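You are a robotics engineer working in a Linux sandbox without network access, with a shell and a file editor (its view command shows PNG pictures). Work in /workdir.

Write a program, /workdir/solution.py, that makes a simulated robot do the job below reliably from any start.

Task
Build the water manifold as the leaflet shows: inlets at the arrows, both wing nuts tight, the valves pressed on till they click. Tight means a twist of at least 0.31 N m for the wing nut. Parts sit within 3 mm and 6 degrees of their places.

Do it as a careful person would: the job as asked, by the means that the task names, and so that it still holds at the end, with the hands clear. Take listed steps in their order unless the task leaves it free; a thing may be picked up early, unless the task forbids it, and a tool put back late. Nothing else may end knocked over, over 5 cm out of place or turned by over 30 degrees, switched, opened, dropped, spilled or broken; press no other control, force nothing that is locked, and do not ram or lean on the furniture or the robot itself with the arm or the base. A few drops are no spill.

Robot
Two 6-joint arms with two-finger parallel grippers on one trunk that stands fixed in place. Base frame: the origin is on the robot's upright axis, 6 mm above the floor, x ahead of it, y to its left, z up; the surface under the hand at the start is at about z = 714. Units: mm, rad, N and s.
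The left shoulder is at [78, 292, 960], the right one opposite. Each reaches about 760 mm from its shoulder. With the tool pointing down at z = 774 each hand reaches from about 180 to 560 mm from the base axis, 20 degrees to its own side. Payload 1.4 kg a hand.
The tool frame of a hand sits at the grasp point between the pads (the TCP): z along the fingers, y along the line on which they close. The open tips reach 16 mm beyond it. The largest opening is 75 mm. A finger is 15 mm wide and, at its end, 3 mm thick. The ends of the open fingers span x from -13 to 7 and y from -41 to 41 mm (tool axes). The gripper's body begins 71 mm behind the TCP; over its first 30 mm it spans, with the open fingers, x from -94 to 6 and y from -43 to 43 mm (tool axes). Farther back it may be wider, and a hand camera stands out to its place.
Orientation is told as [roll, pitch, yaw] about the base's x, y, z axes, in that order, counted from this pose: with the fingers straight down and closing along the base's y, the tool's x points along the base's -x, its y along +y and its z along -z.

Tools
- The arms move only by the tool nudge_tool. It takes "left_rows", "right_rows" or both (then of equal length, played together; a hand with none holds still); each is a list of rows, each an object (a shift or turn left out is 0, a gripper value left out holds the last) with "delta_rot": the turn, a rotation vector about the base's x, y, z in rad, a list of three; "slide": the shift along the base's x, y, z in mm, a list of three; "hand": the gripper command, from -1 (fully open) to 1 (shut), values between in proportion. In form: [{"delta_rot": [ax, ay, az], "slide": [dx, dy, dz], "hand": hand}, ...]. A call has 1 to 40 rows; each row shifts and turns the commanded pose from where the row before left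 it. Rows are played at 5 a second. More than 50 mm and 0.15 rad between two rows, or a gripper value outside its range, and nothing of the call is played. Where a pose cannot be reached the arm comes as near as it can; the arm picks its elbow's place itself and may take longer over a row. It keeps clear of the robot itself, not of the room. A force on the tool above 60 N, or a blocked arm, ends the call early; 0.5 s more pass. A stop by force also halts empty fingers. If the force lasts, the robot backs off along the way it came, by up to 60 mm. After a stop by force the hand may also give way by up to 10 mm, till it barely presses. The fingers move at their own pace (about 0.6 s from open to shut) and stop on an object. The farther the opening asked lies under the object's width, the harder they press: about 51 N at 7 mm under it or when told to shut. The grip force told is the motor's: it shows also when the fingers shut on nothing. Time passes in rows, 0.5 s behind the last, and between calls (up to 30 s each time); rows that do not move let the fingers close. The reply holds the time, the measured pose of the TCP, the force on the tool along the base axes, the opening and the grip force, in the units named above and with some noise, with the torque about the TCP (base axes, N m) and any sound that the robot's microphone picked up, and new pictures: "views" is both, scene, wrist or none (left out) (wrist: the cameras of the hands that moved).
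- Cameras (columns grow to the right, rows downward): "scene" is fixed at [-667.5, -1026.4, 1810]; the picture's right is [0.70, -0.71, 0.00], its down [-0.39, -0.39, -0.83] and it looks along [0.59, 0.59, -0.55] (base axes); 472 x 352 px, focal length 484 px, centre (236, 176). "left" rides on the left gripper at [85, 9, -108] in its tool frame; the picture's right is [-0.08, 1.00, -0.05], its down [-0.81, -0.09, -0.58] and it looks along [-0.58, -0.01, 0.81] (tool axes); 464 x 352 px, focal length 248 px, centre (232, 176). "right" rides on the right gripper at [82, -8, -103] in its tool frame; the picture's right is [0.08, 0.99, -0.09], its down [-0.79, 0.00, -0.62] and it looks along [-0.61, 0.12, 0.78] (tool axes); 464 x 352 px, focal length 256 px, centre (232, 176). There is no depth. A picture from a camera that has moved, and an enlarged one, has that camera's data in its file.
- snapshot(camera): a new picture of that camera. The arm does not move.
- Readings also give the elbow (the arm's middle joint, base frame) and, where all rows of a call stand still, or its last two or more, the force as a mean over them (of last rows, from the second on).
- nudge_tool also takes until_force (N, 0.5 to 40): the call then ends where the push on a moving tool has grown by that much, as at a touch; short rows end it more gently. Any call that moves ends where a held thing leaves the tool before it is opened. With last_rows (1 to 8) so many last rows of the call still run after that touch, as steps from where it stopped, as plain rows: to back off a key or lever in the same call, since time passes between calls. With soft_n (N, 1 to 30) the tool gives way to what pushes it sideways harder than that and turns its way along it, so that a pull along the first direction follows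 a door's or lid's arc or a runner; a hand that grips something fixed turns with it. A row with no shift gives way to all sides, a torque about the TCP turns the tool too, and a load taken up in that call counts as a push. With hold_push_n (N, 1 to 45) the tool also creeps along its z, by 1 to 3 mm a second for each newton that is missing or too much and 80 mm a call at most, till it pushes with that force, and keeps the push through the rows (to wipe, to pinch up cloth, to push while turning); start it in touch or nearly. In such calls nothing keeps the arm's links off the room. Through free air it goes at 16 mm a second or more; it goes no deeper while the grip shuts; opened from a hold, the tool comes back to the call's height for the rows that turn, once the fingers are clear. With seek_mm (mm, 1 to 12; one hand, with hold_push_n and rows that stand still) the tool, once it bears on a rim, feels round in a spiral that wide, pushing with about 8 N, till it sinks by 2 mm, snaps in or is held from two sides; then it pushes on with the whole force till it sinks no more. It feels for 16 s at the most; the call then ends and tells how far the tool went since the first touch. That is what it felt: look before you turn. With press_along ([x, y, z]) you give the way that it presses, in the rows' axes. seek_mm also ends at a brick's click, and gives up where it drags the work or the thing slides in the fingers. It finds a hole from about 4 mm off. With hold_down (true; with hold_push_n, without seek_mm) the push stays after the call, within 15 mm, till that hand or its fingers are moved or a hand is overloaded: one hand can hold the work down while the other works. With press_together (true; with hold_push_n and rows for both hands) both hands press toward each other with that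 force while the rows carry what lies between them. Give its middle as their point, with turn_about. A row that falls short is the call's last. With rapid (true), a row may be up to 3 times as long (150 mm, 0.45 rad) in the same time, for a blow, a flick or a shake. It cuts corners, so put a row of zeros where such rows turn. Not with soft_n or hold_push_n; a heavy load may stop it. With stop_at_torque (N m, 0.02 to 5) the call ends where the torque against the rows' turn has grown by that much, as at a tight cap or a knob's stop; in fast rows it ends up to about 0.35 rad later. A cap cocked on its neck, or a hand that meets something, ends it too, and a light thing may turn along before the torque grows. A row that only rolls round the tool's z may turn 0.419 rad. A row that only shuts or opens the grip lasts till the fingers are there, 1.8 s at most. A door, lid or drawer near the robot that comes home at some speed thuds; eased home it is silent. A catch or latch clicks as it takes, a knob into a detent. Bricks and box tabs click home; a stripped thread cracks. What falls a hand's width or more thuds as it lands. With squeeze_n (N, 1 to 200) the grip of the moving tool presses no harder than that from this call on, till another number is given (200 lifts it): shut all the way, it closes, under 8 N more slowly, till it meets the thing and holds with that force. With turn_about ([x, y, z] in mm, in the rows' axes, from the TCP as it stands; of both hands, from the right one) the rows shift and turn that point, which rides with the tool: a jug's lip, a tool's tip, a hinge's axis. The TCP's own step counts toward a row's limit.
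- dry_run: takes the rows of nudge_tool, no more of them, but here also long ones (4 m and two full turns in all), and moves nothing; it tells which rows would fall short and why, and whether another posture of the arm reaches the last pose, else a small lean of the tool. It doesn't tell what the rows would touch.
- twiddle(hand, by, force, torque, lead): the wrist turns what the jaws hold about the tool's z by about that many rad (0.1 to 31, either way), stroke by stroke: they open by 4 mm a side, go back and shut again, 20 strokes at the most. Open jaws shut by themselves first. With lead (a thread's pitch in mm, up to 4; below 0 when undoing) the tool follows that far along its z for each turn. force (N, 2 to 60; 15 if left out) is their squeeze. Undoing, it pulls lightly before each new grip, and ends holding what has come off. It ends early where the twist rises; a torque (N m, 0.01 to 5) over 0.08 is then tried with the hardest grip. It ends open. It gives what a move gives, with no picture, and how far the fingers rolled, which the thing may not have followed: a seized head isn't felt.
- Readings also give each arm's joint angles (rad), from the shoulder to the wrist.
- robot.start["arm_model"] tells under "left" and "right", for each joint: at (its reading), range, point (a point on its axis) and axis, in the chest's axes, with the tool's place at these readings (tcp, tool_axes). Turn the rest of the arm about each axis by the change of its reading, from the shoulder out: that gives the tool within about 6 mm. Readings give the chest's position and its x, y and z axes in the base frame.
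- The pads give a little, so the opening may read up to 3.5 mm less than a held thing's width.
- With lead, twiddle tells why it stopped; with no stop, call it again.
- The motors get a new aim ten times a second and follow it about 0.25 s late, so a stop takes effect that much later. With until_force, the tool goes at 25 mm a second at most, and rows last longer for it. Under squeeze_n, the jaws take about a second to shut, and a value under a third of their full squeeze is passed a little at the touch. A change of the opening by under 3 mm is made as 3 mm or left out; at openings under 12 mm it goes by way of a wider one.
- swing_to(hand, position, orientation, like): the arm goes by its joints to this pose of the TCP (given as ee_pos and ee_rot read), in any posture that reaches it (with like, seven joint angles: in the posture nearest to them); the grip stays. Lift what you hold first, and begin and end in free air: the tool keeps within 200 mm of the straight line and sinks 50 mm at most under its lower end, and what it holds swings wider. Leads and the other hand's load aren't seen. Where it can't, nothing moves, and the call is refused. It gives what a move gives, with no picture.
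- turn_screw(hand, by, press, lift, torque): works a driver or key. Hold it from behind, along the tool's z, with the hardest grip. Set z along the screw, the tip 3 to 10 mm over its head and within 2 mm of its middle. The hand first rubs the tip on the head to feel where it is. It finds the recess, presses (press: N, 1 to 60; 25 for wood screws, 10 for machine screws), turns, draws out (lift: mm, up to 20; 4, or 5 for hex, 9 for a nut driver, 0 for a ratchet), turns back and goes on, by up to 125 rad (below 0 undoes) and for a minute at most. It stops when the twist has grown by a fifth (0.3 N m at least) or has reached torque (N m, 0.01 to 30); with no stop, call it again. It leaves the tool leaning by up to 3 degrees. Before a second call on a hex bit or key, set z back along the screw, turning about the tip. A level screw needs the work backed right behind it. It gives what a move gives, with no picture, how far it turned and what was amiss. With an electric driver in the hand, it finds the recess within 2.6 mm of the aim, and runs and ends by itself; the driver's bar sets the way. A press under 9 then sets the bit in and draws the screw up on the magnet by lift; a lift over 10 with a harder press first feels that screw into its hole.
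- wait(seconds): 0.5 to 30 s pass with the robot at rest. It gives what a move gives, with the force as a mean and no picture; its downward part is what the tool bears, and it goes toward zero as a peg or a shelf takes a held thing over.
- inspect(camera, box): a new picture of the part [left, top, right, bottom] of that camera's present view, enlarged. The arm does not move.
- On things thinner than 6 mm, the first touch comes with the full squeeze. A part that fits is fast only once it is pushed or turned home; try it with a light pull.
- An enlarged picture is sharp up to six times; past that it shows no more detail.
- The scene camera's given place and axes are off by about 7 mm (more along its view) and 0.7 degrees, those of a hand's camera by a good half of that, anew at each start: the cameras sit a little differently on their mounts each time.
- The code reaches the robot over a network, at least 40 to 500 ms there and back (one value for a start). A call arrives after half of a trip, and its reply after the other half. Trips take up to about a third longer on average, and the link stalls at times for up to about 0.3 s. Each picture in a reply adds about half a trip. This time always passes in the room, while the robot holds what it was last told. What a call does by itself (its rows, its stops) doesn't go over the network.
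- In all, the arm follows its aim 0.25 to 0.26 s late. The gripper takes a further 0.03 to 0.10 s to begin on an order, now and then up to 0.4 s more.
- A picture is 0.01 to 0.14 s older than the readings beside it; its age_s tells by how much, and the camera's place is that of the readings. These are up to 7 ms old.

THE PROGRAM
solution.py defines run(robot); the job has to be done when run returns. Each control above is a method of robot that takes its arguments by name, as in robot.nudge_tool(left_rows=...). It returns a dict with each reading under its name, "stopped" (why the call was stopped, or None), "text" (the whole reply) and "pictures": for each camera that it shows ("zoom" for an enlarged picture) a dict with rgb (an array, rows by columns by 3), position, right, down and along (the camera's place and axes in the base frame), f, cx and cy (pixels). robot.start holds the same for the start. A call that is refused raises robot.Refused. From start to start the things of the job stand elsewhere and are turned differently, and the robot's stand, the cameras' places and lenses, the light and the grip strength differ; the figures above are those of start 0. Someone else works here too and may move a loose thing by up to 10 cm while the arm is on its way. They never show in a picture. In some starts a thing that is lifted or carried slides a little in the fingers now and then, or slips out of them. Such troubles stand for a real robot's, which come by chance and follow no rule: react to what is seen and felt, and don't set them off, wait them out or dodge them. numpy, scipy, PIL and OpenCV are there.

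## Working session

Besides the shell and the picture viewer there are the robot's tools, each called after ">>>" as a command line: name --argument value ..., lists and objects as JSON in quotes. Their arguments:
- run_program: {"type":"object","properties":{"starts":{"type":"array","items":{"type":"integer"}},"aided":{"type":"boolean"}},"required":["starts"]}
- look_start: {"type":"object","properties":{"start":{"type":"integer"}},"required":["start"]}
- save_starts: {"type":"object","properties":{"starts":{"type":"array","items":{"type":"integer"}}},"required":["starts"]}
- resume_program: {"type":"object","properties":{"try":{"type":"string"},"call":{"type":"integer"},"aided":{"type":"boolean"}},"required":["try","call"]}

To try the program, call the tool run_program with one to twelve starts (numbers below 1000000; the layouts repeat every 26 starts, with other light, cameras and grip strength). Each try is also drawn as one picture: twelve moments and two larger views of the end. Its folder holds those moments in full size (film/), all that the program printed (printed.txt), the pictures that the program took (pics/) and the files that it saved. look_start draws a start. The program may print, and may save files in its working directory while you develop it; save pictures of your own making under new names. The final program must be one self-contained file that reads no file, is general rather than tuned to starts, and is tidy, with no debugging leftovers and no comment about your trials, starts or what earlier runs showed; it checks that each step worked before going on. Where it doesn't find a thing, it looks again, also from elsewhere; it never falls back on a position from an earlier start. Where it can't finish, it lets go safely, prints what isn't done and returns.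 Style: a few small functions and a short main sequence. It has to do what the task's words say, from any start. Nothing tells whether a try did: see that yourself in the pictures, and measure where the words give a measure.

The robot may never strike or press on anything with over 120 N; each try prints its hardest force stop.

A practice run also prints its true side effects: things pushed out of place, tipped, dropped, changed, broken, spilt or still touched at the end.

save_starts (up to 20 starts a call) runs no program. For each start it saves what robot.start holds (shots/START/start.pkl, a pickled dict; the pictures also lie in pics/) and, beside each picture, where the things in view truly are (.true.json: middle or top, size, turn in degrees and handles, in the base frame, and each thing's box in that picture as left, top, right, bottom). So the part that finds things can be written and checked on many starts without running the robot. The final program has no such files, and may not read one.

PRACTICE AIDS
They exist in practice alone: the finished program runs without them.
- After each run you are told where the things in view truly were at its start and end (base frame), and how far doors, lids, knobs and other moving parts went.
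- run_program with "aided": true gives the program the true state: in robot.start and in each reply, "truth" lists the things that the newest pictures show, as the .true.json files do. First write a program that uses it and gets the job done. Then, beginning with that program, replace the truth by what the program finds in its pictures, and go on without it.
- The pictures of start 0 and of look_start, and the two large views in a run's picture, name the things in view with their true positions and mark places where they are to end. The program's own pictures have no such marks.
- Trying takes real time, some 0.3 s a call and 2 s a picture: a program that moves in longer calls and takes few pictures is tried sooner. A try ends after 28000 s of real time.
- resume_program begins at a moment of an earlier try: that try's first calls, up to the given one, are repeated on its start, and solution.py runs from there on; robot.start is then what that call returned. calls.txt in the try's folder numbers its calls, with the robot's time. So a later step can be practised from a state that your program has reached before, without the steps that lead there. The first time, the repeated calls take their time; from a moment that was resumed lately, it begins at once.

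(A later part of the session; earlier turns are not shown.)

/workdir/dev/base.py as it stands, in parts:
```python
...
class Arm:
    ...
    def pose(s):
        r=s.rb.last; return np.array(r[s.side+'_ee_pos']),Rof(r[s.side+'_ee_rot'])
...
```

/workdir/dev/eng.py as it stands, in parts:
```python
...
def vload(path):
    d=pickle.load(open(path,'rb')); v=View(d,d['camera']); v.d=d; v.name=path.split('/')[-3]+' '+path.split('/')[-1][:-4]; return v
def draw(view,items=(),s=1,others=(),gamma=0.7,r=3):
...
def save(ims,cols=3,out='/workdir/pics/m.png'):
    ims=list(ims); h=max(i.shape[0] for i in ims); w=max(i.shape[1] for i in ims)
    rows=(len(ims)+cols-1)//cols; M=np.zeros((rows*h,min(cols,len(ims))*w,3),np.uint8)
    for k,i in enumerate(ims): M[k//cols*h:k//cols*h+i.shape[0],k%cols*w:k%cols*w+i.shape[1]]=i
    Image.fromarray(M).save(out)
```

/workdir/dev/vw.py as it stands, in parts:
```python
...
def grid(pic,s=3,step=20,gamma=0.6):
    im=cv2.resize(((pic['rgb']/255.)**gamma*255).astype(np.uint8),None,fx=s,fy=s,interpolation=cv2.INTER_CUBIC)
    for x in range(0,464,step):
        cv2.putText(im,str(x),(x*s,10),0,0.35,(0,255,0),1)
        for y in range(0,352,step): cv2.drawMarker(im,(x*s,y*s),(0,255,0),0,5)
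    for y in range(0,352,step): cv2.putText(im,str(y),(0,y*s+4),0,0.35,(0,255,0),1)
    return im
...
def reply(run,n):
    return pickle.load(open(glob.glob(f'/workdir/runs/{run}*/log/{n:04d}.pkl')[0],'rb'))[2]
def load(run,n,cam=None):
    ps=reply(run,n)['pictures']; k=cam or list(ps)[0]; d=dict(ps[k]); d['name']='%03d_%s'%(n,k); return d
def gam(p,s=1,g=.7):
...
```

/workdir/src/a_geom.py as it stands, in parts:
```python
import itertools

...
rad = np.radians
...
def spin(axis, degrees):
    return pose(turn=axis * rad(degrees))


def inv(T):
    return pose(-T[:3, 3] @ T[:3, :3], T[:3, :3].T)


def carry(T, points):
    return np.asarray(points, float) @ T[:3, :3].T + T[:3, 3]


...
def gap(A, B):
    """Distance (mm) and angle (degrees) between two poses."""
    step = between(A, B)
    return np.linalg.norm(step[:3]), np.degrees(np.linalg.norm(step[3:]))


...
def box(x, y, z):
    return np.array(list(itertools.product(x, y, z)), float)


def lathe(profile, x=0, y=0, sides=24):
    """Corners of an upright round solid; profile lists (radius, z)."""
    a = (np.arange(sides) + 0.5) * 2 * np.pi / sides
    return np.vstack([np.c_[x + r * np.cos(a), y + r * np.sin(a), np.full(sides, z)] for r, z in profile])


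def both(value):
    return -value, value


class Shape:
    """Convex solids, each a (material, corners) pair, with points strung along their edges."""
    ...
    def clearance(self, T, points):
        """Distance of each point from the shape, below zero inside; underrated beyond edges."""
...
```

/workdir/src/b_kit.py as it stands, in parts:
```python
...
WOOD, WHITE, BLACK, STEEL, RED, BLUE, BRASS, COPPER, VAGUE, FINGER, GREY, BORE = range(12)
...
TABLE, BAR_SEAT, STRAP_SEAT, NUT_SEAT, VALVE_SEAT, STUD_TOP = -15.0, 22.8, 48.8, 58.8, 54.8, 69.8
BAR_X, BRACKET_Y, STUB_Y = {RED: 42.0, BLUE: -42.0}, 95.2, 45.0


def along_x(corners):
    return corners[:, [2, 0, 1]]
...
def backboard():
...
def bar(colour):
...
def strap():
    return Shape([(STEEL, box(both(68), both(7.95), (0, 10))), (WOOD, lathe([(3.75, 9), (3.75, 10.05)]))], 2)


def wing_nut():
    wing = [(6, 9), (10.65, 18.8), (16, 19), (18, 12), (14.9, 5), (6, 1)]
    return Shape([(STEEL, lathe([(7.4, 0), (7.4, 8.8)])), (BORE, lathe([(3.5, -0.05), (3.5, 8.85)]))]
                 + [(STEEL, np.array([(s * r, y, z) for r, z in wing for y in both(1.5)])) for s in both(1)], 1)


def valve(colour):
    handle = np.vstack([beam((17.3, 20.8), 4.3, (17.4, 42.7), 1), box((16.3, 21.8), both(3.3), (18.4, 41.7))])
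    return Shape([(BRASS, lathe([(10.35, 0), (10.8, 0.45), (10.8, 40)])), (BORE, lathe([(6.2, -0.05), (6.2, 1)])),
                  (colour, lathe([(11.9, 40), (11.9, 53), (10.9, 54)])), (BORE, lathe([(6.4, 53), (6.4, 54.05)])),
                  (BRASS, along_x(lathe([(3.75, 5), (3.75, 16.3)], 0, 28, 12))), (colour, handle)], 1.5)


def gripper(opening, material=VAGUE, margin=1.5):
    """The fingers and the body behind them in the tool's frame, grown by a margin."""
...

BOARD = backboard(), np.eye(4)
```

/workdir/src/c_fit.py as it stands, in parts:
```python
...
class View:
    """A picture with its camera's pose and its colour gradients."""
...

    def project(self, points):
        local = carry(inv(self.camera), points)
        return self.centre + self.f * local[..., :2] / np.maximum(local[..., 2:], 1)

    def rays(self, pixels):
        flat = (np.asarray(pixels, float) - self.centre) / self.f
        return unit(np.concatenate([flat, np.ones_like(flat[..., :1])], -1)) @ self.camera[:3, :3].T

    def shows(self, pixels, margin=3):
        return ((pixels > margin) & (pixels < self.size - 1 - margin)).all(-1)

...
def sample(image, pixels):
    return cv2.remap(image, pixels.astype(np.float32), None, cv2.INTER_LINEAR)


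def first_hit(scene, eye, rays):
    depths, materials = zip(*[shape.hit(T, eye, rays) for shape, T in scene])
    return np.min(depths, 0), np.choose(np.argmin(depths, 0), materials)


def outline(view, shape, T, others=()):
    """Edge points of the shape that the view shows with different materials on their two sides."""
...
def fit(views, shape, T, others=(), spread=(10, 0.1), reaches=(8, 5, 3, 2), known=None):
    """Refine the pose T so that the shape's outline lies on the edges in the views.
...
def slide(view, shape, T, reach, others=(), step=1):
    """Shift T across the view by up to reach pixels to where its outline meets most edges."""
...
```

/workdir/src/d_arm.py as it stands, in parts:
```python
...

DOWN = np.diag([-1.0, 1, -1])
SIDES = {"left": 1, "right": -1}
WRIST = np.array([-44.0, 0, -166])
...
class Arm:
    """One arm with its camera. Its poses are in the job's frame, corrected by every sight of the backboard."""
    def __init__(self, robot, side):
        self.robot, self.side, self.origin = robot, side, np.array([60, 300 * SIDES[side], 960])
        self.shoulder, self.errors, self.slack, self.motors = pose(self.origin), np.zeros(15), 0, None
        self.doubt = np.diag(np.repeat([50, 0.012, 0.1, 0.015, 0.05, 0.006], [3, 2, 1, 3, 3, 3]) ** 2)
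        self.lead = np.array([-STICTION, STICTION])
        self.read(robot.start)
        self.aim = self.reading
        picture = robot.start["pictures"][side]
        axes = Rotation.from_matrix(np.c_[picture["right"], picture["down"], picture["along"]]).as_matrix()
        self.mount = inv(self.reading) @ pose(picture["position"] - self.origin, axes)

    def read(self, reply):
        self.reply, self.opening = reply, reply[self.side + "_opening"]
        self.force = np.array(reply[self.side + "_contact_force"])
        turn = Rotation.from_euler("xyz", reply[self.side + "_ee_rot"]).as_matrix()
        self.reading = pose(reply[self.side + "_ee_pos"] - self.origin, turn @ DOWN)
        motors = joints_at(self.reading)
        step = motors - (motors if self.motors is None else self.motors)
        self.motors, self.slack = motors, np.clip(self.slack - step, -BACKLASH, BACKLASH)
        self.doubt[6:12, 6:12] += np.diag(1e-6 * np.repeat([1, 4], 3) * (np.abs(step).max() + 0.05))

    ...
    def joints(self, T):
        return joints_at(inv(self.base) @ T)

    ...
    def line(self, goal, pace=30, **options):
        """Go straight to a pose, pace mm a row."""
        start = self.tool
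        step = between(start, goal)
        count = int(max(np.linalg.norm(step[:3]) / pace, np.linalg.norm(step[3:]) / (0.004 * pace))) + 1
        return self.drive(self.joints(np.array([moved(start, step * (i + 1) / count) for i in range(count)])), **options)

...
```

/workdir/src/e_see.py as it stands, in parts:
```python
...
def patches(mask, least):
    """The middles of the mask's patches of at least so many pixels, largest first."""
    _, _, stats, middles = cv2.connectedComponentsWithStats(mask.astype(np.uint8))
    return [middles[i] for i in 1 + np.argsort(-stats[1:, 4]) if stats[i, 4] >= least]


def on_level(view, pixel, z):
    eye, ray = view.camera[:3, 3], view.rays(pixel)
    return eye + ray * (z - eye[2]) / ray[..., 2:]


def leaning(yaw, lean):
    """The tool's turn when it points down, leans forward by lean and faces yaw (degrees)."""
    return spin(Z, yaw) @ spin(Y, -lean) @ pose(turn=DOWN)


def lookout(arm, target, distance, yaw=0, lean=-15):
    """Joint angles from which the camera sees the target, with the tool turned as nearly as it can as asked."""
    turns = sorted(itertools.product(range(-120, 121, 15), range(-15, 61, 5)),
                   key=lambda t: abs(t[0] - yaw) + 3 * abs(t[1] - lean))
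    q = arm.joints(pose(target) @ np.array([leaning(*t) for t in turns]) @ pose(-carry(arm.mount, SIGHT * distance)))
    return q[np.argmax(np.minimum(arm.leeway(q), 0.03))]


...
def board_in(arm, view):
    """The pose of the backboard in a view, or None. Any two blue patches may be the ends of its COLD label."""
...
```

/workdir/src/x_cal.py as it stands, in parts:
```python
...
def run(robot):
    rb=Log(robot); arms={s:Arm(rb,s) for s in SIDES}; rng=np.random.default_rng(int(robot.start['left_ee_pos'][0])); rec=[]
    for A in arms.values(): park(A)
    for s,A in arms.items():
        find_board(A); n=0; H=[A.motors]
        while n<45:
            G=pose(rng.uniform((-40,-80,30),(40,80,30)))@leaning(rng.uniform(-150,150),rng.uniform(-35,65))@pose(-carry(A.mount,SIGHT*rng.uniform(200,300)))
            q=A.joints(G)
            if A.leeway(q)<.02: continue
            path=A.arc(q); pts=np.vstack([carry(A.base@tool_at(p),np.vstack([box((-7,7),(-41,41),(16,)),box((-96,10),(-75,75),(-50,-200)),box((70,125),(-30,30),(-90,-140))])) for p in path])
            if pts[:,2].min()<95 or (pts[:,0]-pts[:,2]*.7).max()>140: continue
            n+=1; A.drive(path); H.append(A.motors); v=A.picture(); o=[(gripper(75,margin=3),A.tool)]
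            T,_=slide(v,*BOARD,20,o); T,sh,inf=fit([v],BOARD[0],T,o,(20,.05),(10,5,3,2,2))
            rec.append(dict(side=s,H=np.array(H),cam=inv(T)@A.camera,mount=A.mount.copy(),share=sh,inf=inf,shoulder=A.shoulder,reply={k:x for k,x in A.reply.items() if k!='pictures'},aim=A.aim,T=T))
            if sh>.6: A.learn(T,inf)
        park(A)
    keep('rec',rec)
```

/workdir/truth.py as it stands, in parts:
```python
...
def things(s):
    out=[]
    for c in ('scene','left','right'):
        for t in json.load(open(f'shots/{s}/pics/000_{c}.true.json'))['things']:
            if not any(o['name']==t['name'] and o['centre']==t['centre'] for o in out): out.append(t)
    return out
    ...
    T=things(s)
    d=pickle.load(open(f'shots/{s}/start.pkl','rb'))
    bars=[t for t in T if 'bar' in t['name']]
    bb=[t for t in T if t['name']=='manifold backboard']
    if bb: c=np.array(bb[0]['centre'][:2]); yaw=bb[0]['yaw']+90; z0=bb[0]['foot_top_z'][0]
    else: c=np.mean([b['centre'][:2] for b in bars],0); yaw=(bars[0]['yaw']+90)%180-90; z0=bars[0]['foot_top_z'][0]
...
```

View /workdir/pics/m.png

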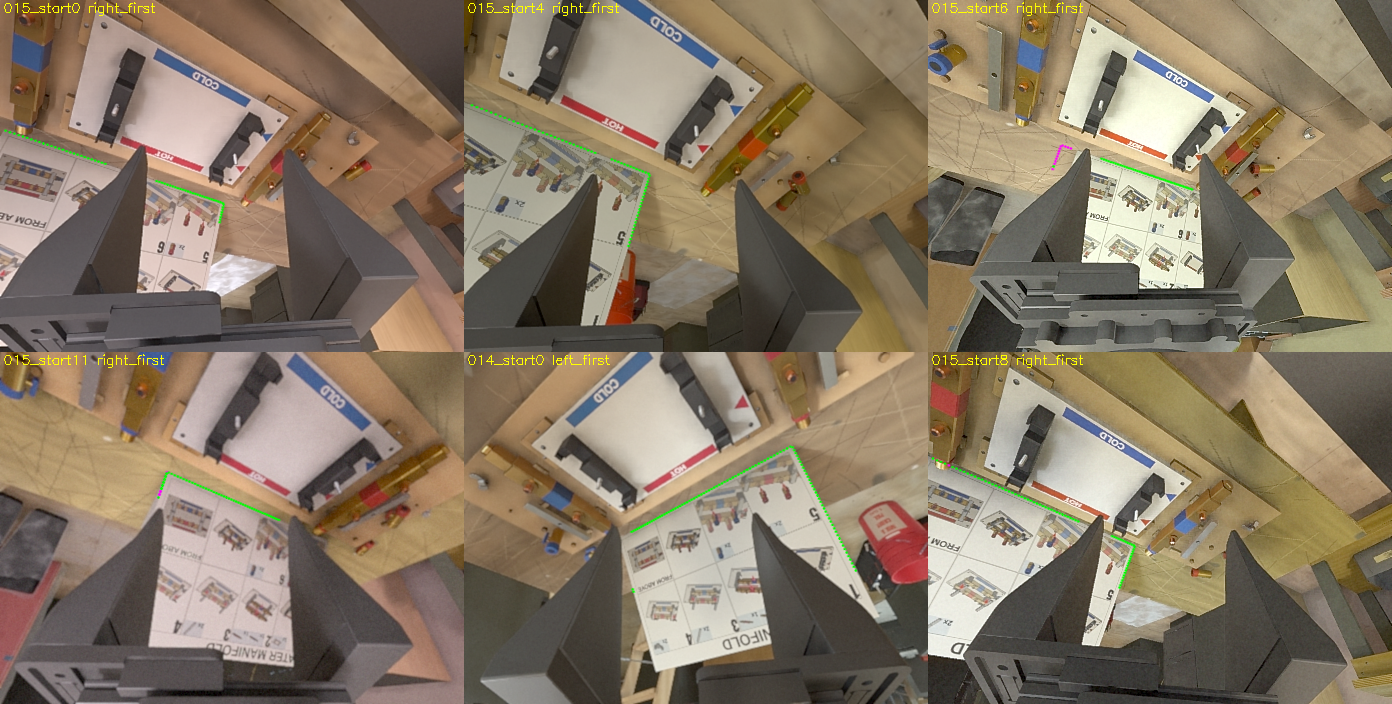

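```bash
cd /workdir/dev && cat > t5.py <<'EOF'
from eng import *
import vw,base
def tool_of(r,s): return pose(r[s+'_ee_pos'],base.Rof(r[s+'_ee_rot']))
def last(n):
    for k in range(n,-1,-1):
        o=vw.reply('010',k)
        if 'left_ee_pos' in o: return o
ims=[]
for n in range(44,61):
    r=vw.reply('010',n)
    if not r.get('pictures'): continue
    k=list(r['pictures'])[0]; p=r['pictures'][k]; o=last(n)
    if k=='zoom': continue
    C=pose(p['position'],np.c_[p['right'],p['down'],p['along']]); v=View(p,C); v.name=str(n)+k
    s='left' if k=='right' else 'right'; T=tool_of(o,s); im=draw(v)
    for bx,c in((box((-94,6),both(65),(-66,-101)),(0,255,0)),(box((65,120),both(28),(-95,-150)),(255,255,0)),(box((-85,-3),both(40),(-101,-200)),(0,255,255)),(box((-6,6),both(o[s+'_opening']/2+3),(16,15)),(255,0,255))):
        P=v.project(carry(T,bx))
        for i,j in itertools.combinations(range(8),2):
            if (bx[i]!=bx[j]).sum()==1: cv2.line(im,tuple(P[i].astype(int)),tuple(P[j].astype(int)),c,1)
    ims.append(im)
save(ims[:6])
EOF
python3 t5.py
```

```text
(no output)
```

View /workdir/pics/m.png

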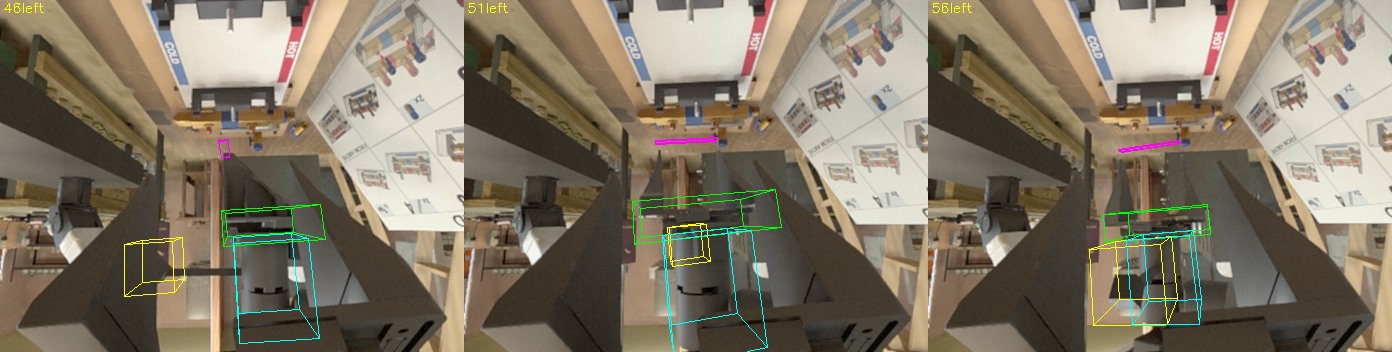

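```bash
cd /workdir && python3 - <<'EOF'
p='/workdir/src/b_kit.py'; s=open(p).read()
s=s[:s.index("BOARD = backboard()")]+'''def fixtures():
    """The job board with its cleats, guides, rails and pegs."""
    solids = [box(both(130), both(360), (TABLE, 0))]
    for s, u in itertools.product(both(1), both(1)):
        solids += [box((u * 40, u * 102), (s * 100, s * 162), (0, 10)), box((u * 55, u * 80), (s * 184, s * 226), (0, 10)),
                   box((42 + u * 38, 48 + u * 38), (s * 244, s * 280), (0, 8)), lathe([(5, 0), (5, 10)], 70 + u * 35, s * 320, 8),
                   lathe([(2.5, 0), (2.5, 10)], -35, s * 320, 8)]
    return Shape([(WOOD, corners) for corners in solids], 100)


def leaflet():
    """The sheet on its stand, in strips, from the middle of its lower edge."""
    return Shape([(WHITE, carry(spin(Y, -60), box((s, s + 11), both(210), (-0.5, 0)))) for s in range(0, 297, 11)], 12)


def leaning(yaw, lean):
    """The tool's turn when it points down, leans forward by lean and faces yaw (degrees)."""
    return spin(Z, yaw) @ spin(Y, -lean) @ pose(turn=DOWN)


def pinches(width, places, yaws, leans, depths):
    """Grasps across a width, as (tool pose, width, cost); the fingertips go a depth past the place."""
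    return [(pose(place) @ leaning(yaw, lean) @ pose((depth / 3 - 0.5, 0, depth - 16)), width, 0.5 * i + 0.4 * k)
            for i, place in enumerate(places) for yaw in yaws for lean in leans for k, depth in enumerate(depths)]


class Part:
    """A loose part: the colour and point by which it is spotted, how it may lie and how it may be held."""

    def __init__(self, name, shape, colour, mark, stances, grasps):
        self.name, self.shape, self.colour, self.mark = name, shape, colour, np.array(mark, float)
        self.stances = [pose((0, 0, -carry(S, shape.points - mark)[:, 2].min())) @ S @ pose(-self.mark) for S in stances]
        low, high = shape.points.min(0), shape.points.max(0)
        self.middle, self.size = (low + high) / 2, np.linalg.norm(high - low)
        free = [g for g in grasps if shape.clearance(inv(g[0]), hand_points(g[1] + PLAY)).min() > 1.5]
        self.grasps, self.widths, self.costs = map(np.array, zip(*free))
        self.T, self.fitted = None, False


@functools.cache
def hand_points(opening):
    """Points all over the fingers, the gripper's body, the wrist and the camera, in the tool's frame."""
    points = [box(np.linspace(-97, 9, 6), np.linspace(-54, 54, 6), (-67,)), box((-97, -44, 9), (-54, 0, 54), (-100,)),
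              box((62, 92, 122), (-32, 0, 32), (-90, -150)), box((-84, -4), both(38), (-150, -205))]
    for z in (16, 11, 5, -3, -12, -22, -33, -45, -60):
        back, thick, margin = (np.interp(-z, (-16, 12, 45, 60), v) for v in ((-5.6, -27, -60, -85), (2.7, 7.8, 22, 22), (0, 1, 3, 3)))
        across = (opening / 2, opening / 2 + thick + margin)
        points += [box(np.linspace(back - margin, 5.6 + margin, 3 + int(-back / 20)), np.multiply(across, s), (z,)) for s in both(1)]
    return np.vstack(points)


def kit():
    """The ten parts, in the leaflet's order."""
    upright, any_lean, some_lean = np.eye(4), range(-130, 131, 10), range(-35, 51, 5)
    names, parts = {RED: "red", BLUE: "blue"}, []
    for colour in (BLUE, RED):
        parts.append(Part(names[colour] + " bar", bar(colour), colour, (0, 0, 20), [upright, spin(X, 90), spin(X, -90)],
                          pinches(30, [(x, 0, 15) for x in (0, 15, -15)], (0, 180), some_lean, (10, 5))))
    for _ in range(2):
        parts.append(Part("strap", strap(), STEEL, (0, 0, 5), [upright, spin(X, 90)],
                          pinches(16, [(x, 0, 5) for x in (0, 15, -15, 30, -30)], (0, 180), some_lean, (3.5, 2, 0.5))))
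    for _ in range(2):
        lying = [spin(X, 90) @ spin(Z, roll) for roll in (0, 18, -18)]
        parts.append(Part("wing nut", wing_nut(), STEEL, (0, 0, 9), [upright, *lying, spin(X, 180)],
                          pinches(36, [(0, 0, 12)], (90, 270), any_lean, (6, 4.5, 3))
                          + pinches(14.8, [(0, 0, 5)], (0, 180), some_lean, (4, 2.5, 1))))
    for colour in (RED, RED, BLUE, BLUE):
        lying = [spin(Y, -tilt) @ spin(Z, roll) for tilt in (88, 65, 115) for roll in (107, -107)]
        parts.append(Part(names[colour] + " valve", valve(colour), colour, (0, 0, 45),
                          [upright, *lying, spin(Y, -88) @ spin(Z, 45), spin(Y, -88) @ spin(Z, -45), spin(Y, 180)],
                          pinches(23.8, [(0, 0, 46), (0, 0, 51)], range(0, 360, 15), any_lean, (6,))
                          + pinches(21.6, [(0, 0, 8)], range(0, 360, 15), (-110, -90, -70, 70, 90, 110), (6,))))
    return parts


BOARD, FIXTURES = (backboard(), np.eye(4)), (fixtures(), np.eye(4))


'''
s=s.replace("BAR_X, BRACKET_Y, STUB_Y = {RED: 42.0, BLUE: -42.0}, 95.2, 45.0\n","BAR_X, BRACKET_Y, STUB_Y = {RED: 42.0, BLUE: -42.0}, 95.2, 45.0\nDOWN = np.diag([-1.0, 1, -1])\nPLAY = 8    # how much wider than a part the jaws open round it\n")
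open(p,'w').write(s)
p='/workdir/src/a_geom.py'; s=open(p).read(); s=s.replace("import itertools","import functools\nimport itertools"); open(p,'w').write(s)
p='/workdir/src/d_arm.py'; s=open(p).read(); s=s.replace("DOWN = np.diag([-1.0, 1, -1])\n",""); open(p,'w').write(s)
p='/workdir/src/c_fit.py'; s=open(p).read()
s=s.replace('''    def project(self, points):''','''    def shrunk(self, scale, point):
        """The same view with no more than scale pixels to a mm at the point."""
        k = min(1.0, scale * carry(inv(self.camera), point)[2] / self.f)
        (cx, cy), rgb = (self.centre + 0.5) * k, cv2.resize(self.rgb, None, fx=k, fy=k, interpolation=cv2.INTER_AREA)
        return View({"rgb": rgb, "f": self.f * k, "cx": cx, "cy": cy}, self.camera)

    def project(self, points):''')
open(p,'w').write(s)
p='/workdir/src/e_see.py'; s=open(p).read()
old=s[s.index("def leaning("):s.index("def lookout(")]
s=s.replace(old,"")
s+='''

def floor_at(points):
    return np.where((np.abs(points[..., :2]) < (130, 360)).all(-1), 0, TABLE)


def spots(view, colour, known):
    """Pixels where a patch of that colour lies on the table and none of the known things accounts for it."""
    middle = np.array([-100, 110, 150])
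    contrast = view.tones - (cv2.medianBlur(np.clip(view.tones * 60 + middle, 0, 255).astype(np.uint8), 51) - middle) / 60
    blue = view.tones[..., 2] > 0.3
    mask = {RED: contrast[..., 1] > 0.55, BLUE: blue, STEEL: (contrast[..., 2] > 0.17) & ~blue}[colour]
    pixels = np.argwhere(mask)[:, ::-1]
    free = (np.abs(on_level(view, pixels, 0)[:, :2]) < (330, 560)).all(1)
    for shift in ((0, 0), (3, 0), (-3, 0), (0, 3), (0, -3)):
        free &= np.isin(first_hit(known, view.camera[:3, 3], view.rays(pixels + shift))[1], WOOD)
    mask[tuple(pixels[~free, ::-1].T)] = False
    return patches(mask, 20)


def merit(view, shape, T, share, others):
    """How much more of the shape's outline meets edges than would by chance."""
    return (share - 0.4) * len(outline(view, shape, T, others)[0])


def search(view, part, ray, others):
    """The pose of the part, lying about where the ray from the camera ends, that best fits the view, and its share."""
    eye, guesses = view.camera[:3, 3], []
    point = eye + ray * (10 - eye[2]) / ray[2]
    scale = 7 / np.sqrt(part.size)
    coarse, fine = view.shrunk(scale, point), view.shrunk(2.5 * scale, point)
    for stance, yaw in itertools.product(part.stances, np.arange(0, 360, 9 * scale)):
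        level = floor_at(point) + carry(stance, part.mark)[2]
        T = pose(eye + ray * (level - eye[2]) / ray[2] - carry(stance, part.mark)) @ spin(Z, yaw) @ stance
        guesses.append(slide(coarse, part.shape, T, 10, others[:1], 2))
    best = [T for T, _ in sorted(guesses, key=lambda g: -g[1])[:16]]
    for picture, reaches, count in ((coarse, (3, 2), 5), (fine, (5, 3, 2, 2), 1)):
        fits = [fit([picture], part.shape, T, others, (6, 0.25), reaches)[:2] for T in best]
        fits.sort(key=lambda f: -merit(picture, part.shape, *f, others))
        best = [T for T, _ in fits[:count]]
    return fits[0]
'''
open(p,'w').write(s)
EOF
cd dev && cat > t6.py <<'EOF'
from eng import *
t=time.time(); K=kit(); print(time.time()-t,[len(p.grasps) for p in K])
ims=[]
for f in sorted(glob.glob('../runs/015*/d/*_0.pkl'))[:9]:
    v=vload(f); hand=(gripper(75,margin=3),v.d['tool']); found=[]; out=[]; t=time.time()
    back=(Shape([(VAGUE,box((140,400),both(290),(-15,0)))],100),np.eye(4))
    for p in [K[i] for i in (0,1,2,6,8,4)]:
        tried=[]
        while True:
            c=[s for s in spots(v,p.colour,[hand,BOARD,back]+found) if all(np.linalg.norm(s-o)>4 for o in tried)]
            if not c or len(tried)>3: break
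            tried.append(c[0]); T,q=search(v,p,v.rays(c[0]),[hand]+found); out.append('%s%.2f'%(''.join(w[0] for w in p.name.split()),q))
            if q>.65: found.append((p.shape,T)); out[-1]+='*'
            if q>.65 and 'bar' in p.name: break
    print(v.name,' '.join(out),round(time.time()-t)); ims.append(draw(v,found,1.5,[hand])[30:380,100:564])
save(ims)
EOF
python3 t6.py
```

```text
1.714946985244751 [201, 201, 540, 540, 270, 270, 900, 900, 900, 900]
015_start0 left_0 rb0.81* s0.97* s0.24 s0.51 rv0.84* rv0.88* wn0.96* wn0.71* 10
015_start1 left_0 bb0.38 bb0.38 bb0.26 rb0.56 rb0.28 rb0.26 s0.73* s0.92* s0.65* s0.56 rv0.57 rv0.64 rv0.60 bv0.40 bv0.47 wn0.60 wn0.72* wn0.68* wn0.61 30
015_start10 left_0 rb0.93* s0.97* s0.35 s0.51 s0.44 rv0.75* rv0.79* wn0.86* wn0.47 wn0.39 12
015_start11 right_0 bb0.81* s0.97* s0.27 s0.35 s0.38 bv0.88* bv0.68* wn0.93* wn0.40 wn0.38 wn0.63 13
015_start2 left_0 rb0.82* s0.99* s0.25 s0.50 s0.69* rv0.79* rv0.79* wn0.95* wn0.51 11
015_start2 right_0 bb0.32 rb0.33 s0.97* s0.58 s0.22 s0.26 rv0.59 bv0.87* bv0.86* wn0.92* wn0.37 wn0.31 wn0.44 17
015_start3 right_0 bb0.81* s0.98* s0.32 s0.50 s0.27 bv0.84* bv0.76* wn0.97* wn0.41 wn0.31 wn0.41 13
015_start4 left_0 rb0.89* s0.99* s0.40 s0.31 s0.23 rv0.84* rv0.77* wn0.95* wn0.59 wn0.42 12
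015_start4 right_0 bb0.84* s0.59 s0.31 s0.37 s0.40 bv0.93* bv0.89* wn0.51 wn0.83* wn0.60 wn0.70* 13
```

View /workdir/pics/m.png

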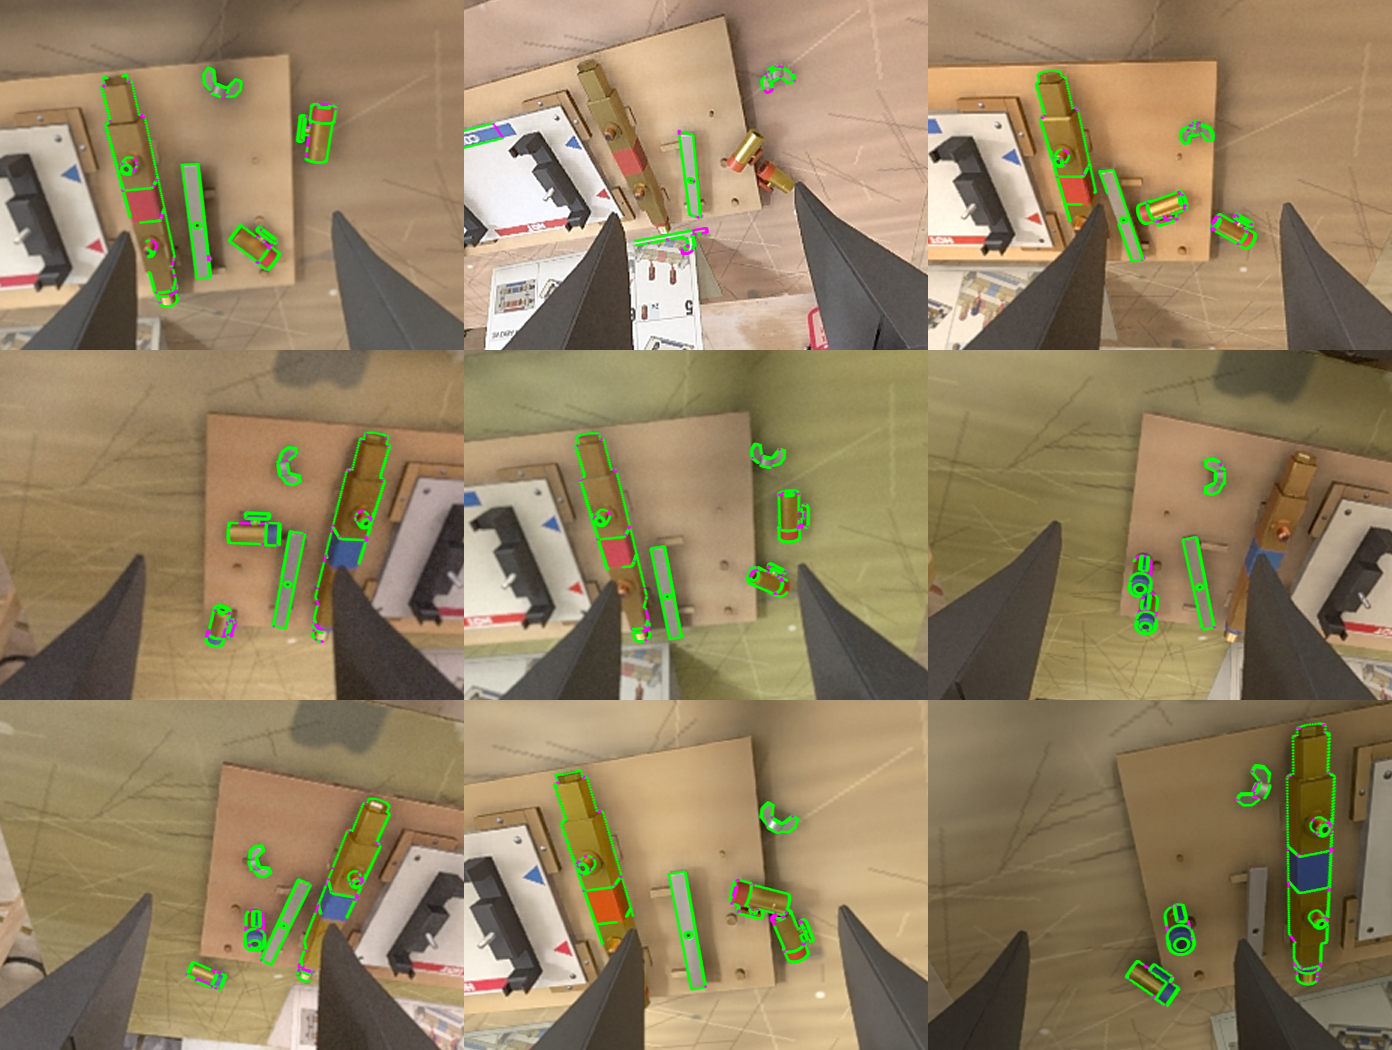

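```bash
cd /workdir/dev && cat > t7.py <<'EOF'
from eng import *
import types
ims=[]
g=np.mgrid[-400:450:3,-700:700:3]; P=np.dstack([g[0],g[1],np.full(g[0].shape,-15)])
for st in (0,2,3,4,6,7,8,9,11):
    out=np.zeros(P.shape,np.uint8)
    for f in sorted(glob.glob('../runs/015_start%d/d/*.pkl'%st),key=lambda f:'first' not in f):
        v=vload(f); B=np.eye(4)
        if 'first' in f: B=board_in(types.SimpleNamespace(opening=75,tool=v.d['tool']),v)
        if B is None: continue
        px=v.project(carry(B,P)); ok=v.shows(px)&(px[...,1]<190); out[ok]=sample(v.rgb,px)[ok]
    for x in(-300,-250,-200,300): out[(x+400)//3,::4]=(0,255,0)
    for y in(-600,-500,500,600): out[::4,(y+700)//3]=(0,255,0)
    ims.append(out)
save(ims)
EOF
python3 t7.py
```

```text
(no output)
```

View /workdir/pics/m.png

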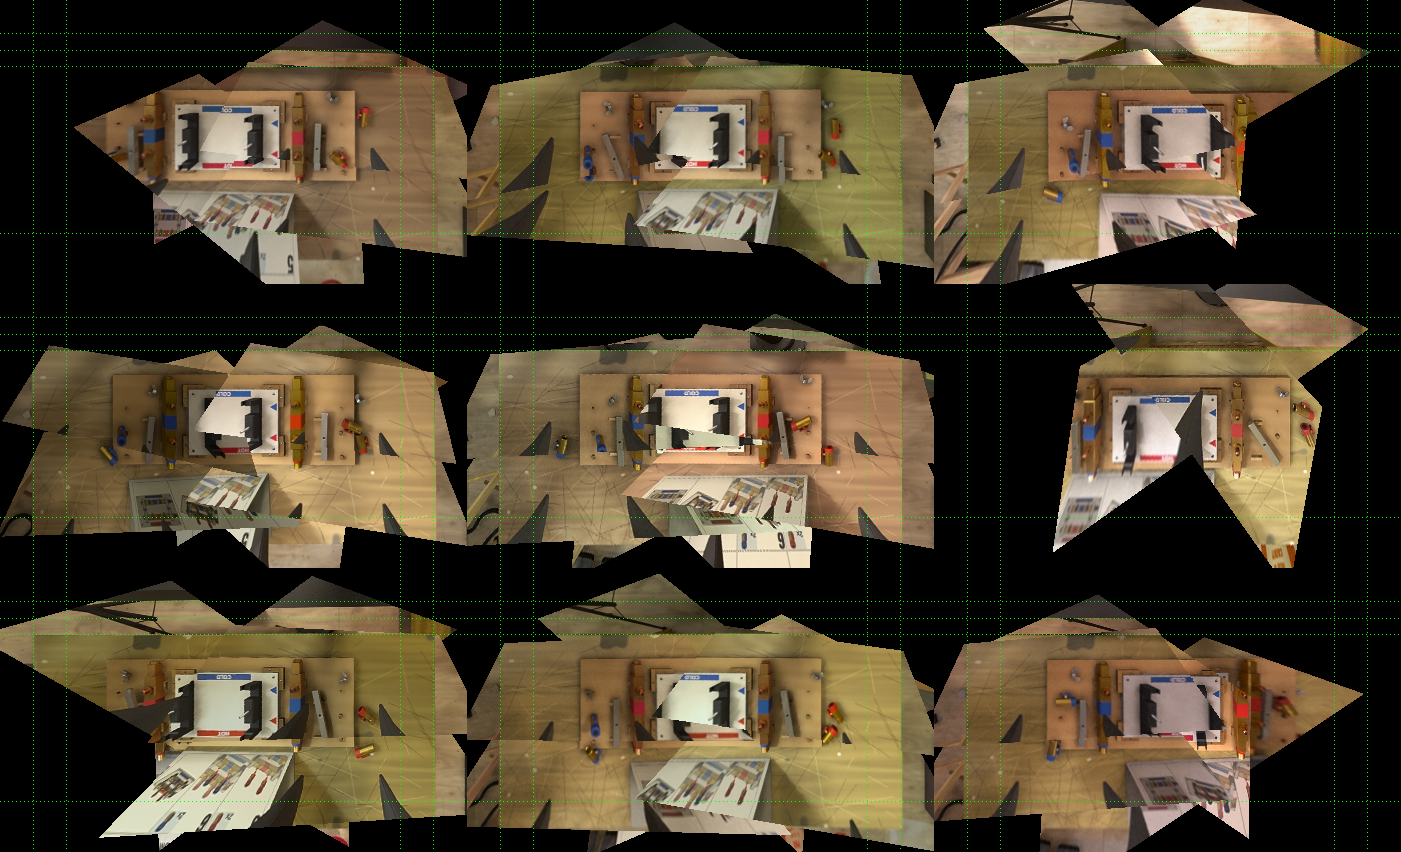

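```bash
cd /workdir && cat > src/f_plan.py <<'EOF'


# ---------------------------------------------------------------- planning

HOVER = 45


class Relief:
    """How high things stand over the table, on a 1 mm grid."""
    CORNER, CELLS = np.array([-400, -700]), np.array([900, 1400])

    def __init__(self, things):
        self.grown = {0: np.full(self.CELLS, TABLE, np.float32)}
        solids = [carry(T, corners) for shape, T in [FIXTURES, *things] for corners in shape.corners]
        for corners in sorted(solids, key=lambda c: c[:, 2].max()):
            cells = np.int32(np.round(corners[:, :2] - self.CORNER))
            cv2.fillConvexPoly(self.grown[0], cv2.convexHull(cells[:, ::-1].copy()), corners[:, 2].max())

    def under(self, points, margin):
        """The height of the highest thing within a margin (mm) round each point."""
        if margin not in self.grown:
            self.grown[margin] = cv2.dilate(self.grown[0], cv2.getStructuringElement(cv2.MORPH_ELLIPSE, (2 * margin + 1,) * 2))
        cells = np.clip(points[..., :2] - self.CORNER + 0.5, 0, self.CELLS - 1).astype(int)
        return self.grown[margin][cells[..., 0], cells[..., 1]]

    def clearance(self, poses, points, margin):
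        """The least height of the points over the relief, at each of the poses."""
        points = points @ poses[:, :3, :3].transpose(0, 2, 1) + poses[:, None, :3, 3]
        return (points[..., 2] - self.under(points, margin)).min(1)


def raised(T, height):
    return pose(Z * height) @ T


def awkwardness(arm, relief, tools, width):
    """A cost for each tool pose with the jaws round a width: endless where it can't be reached or hits something."""
    cost = np.full(len(tools), np.inf)
    index = np.flatnonzero(tools[:, 2, 2] < -0.3)
    index = index[arm.leeway(arm.joints(raised(tools[index], HOVER))) > 0]
    leeway = arm.leeway(arm.joints(tools[index]))
    tight, roomy = (relief.clearance(tools[index], hand_points(width + PLAY), margin) for margin in (1, 5))
    lean = np.arccos(np.clip(-tools[index, 2, 2], -1, 1))
    cost[index] = np.where((leeway > 0) & (tight > 0), lean ** 2 + 10 * np.maximum(0.12 - leeway, 0) + 2 * (roomy < 0), np.inf)
    return cost


def resting_places(part, relief, count):
    """Poses in which the part can be put down on a free, flat spot."""
    random, places = np.random.default_rng(count), []
    points = part.shape.points[::7]
    for _ in range(20 * count):
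        T = pose(random.uniform((-175, -450, 0), (140, 450, 0)), Z * random.uniform(0, 2 * np.pi))
        T = T @ part.stances[random.choice(part.rests)]
        at = carry(T, points)
        foot, level = at[:, 2] < 2, floor_at(at).min()
        if (floor_at(at[foot] + np.sign(at[foot]) * 8) == level).all() and at[:, 0].min() > -185:
            if (relief.under(at, 10) <= level + np.where(foot, 0, at[:, 2])).all():
                places.append(raised(T, level))
        if len(places) == count:
            break
    return places


class Plan:
    """The least awkward way to bring a part to one of its goals, in up to four moves by either arm."""

    def __init__(self, arms, part, relief, goals, effort):
        self.part, self.relief, self.goals = part, relief, len(goals)
        self.places = np.array([T for T, _ in goals] + resting_places(part, relief, effort))
        tools = np.array([levelled(part), *self.places]) @ part.grasps[:, None]
        cost = np.zeros((len(arms), *tools.shape[:2])) + part.costs[:, None]
        for (i, arm), width in itertools.product(enumerate(arms), set(part.widths)):
            some = part.widths == width
            cost[i, some] += awkwardness(arm, relief, tools[some].reshape(-1, 4, 4), width).reshape(some.sum(), -1)
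        take, put = cost[..., 0].ravel(), cost[..., 1:].reshape(-1, len(self.places))
        self.left = np.r_[[extra for _, extra in goals], np.full(len(self.places) - len(goals), np.inf)]
        for _ in range(3):
            self.left[self.goals:] = 3 + (put + (put + self.left).min(1)[:, None]).min(0)[self.goals:]
        total = take + (put + self.left).min(1)
        arm, grasp = divmod(total.argmin(), len(part.grasps))
        self.cost, self.arm, self.grasp, self.width = total.min(), arms[arm], part.grasps[grasp], part.widths[grasp]

    def destination(self, grasp):
        """Where to bring the part in the grasp that came about, and whether that is a goal."""
        cost = awkwardness(self.arm, self.relief, self.places @ grasp, self.width) + np.minimum(self.left, 100)
        return (self.places[cost.argmin()], cost.argmin() < self.goals) if cost.min() < np.inf else (None, False)


def levelled(part):
    return part.T
EOF
python3 - <<'EOF'
p='/workdir/src/b_kit.py'; s=open(p).read()
s=s.replace("mark, stances, grasps):","mark, stances, grasps, rests=(0,)):").replace("        self.T, self.fitted = None, False","        self.rests, self.T, self.fitted = rests, None, False")
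s=s.replace("some_lean, (4, 2.5, 1))))","some_lean, (4, 2.5, 1)), (0, 0, 1)))").replace("70, 90, 110), (6,))))","70, 90, 110), (6,)), (0, 0, 0, 1, 2)))")
open(p,'w').write(s)
EOF
cd dev && cat > t8.py <<'EOF'
from eng import *
import types
os.chdir('/workdir'); sys.path.insert(0,'/workdir'); from truth import things
K=kit(); LF=leaflet()
def layout(s):
    T=things(s); d=pickle.load(open(f'shots/{s}/start.pkl','rb')); bars=[t for t in T if 'bar' in t['name']]; bb=[t for t in T if t['name']=='manifold backboard']
    if bb: c=bb[0]['centre'][:2]; yaw=bb[0]['yaw']+90; z0=bb[0]['foot_top_z'][0]
    else: c=np.mean([b['centre'][:2] for b in bars],0); yaw=(bars[0]['yaw']+90)%180-90; z0=bars[0]['foot_top_z'][0]
    B=pose((*c,z0),Z*rad(yaw)); arms=[Arm(types.SimpleNamespace(start=d),x) for x in SIDES]
    for a in arms: a.shoulder=inv(B)@a.shoulder
    for p in K: p.T=None
    for t in T:
        n=t['name'].replace('manifold ','').replace('clamp ',''); ps=[p for p in K if p.name==n and p.T is None]
        if not ps: continue
        p=ps[0]; C=inv(B)@pose(t['centre'],Z*rad(t['yaw']))
        if 'bar' in n: P=C@spin(Z,180)@pose((-8,0,-23.5))
        elif n=='strap': P=C@spin(Z,90)@pose((0,0,-5))
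        elif 'nut' in n: P=C@spin(X,t['tilt'])@pose((0,0,-9.5))
        elif t['tilt']<5: P=C@spin(Z,-90)@pose((-5,0,-27))
        else: P=C@spin(Z,90)@spin(Y,-t['tilt'])@spin(Z,107)@pose((-5,0,-27))
        at=carry(P,p.shape.points); dz=(at[:,2]-floor_at(at)).min(); p.T=raised(P,-dz) if abs(dz)<4 else P
    return arms
def lean(T): return '%d/%d'%(np.degrees(np.arctan2(T[1,1],T[0,1])-np.pi/2+np.pi)%360-180,np.degrees(np.arctan2(-T[2,0],-T[2,2])))
for s in map(int,sys.argv[1:]):
    arms=layout(s); out=[]; t=time.time(); used=[]
    for p in K:
        if p.T is None: continue
        if 'bar' in p.name: G=[(pose((BAR_X[p.colour],0,BAR_SEAT))@spin(Z,90),0)]
        elif p.name=='strap': G=[(pose((0,y,STRAP_SEAT))@spin(Z,a),0) for y in both(BRACKET_Y) for a in(0,180)]
        elif 'nut' in p.name: G=[(pose((0,y,STUD_TOP))@spin(Z,a),0) for y in both(BRACKET_Y) for a in range(0,360,15)]
        else: G=[(pose((BAR_X[p.colour],y,VALVE_SEAT))@spin(Z,180),0) for y in both(STUB_Y)]
        G=[g for g in G if all(gap(g[0],u)[0]>1 for u in used)]
        R=Relief([BOARD,(LF,pose((160,0,-10)))]+[(o.shape,o.T) for o in K if o.T is not None and o is not p]); o=''.join(w[0] for w in p.name.split())+':'
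        for k in range(4):
            P=Plan(arms,p,R,G,150)
            if P.cost==np.inf: o+='NONE'; D=G[0][0]; break
            D,goal=P.destination(P.grasp); o+='%s(%s>%s)'%(P.arm.side[0],lean(p.T@P.grasp),lean(D@P.grasp))+('%.0f'%P.cost if k==0 else ''); p.T=D
            if goal: break
        p.T=D; used.append(D); out.append(o)
    print(s,' '.join(out),round(time.time()-t))
EOF
python3 t8.py 0 3 & python3 t8.py 7 21; wait
```

```text
0 bb:r(0/0>90/0)0 rb:r(0/35>90/35)1 s:l(-3/0>0/0)0 s:r(1/19>0/20)0 wn:l(-27/20>75/-70)2 wn:r(-129/-40>-45/50)1 rv:NONE rv:l(51/-27>-120/59)2 bv:r(-37/0>-45/0)0 bv:r(72/27>-157/-59)5r(-97/0>135/0) 11
3 bb:r(0/29>90/29)1 rb:l(0/0>52/0)4l(52/-20>90/-20) s:l(1/5>0/5)0 s:r(-6/25>0/25)2 wn:l(55/-30>-45/59)1 wn:r(121/-30>0/59)2 rv:NONE rv:NONE bv:r(4/20>0/20)0 bv:NONE 8
7 bb:r(0/5>90/5)0 rb:NONE s:l(33/20>0/20)0 s:r(1/20>0/20)0 wn:l(-26/30>75/-59)2 wn:r(94/-30>-45/59)1 rv:l(72/-37>0/50)5r(90/29>-30/29) rv:l(16/27>-164/-59)6r(105/40>-15/40) bv:r(-30/20>-45/20)0 bv:NONE 9
21 bb:l(0/20>-90/20)0 rb:r(0/-5>-90/-5)0 s:l(-8/10>0/10)0 s:r(0/0>0/0)1 wn:l(89/-40>-45/50)1 wn:r(-61/30>135/-59)2 rv:l(-3/2>-134/2)5l(46/27>75/-59) rv:l(26/11>-76/12)10l(-76/-27>-61/59)r(13/0>-45/0) bv:r(-56/0>-45/0)0 bv:r(25/33>-17/-2)9r(-17/27>-157/-59)r(-97/0>135/0) 13
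```

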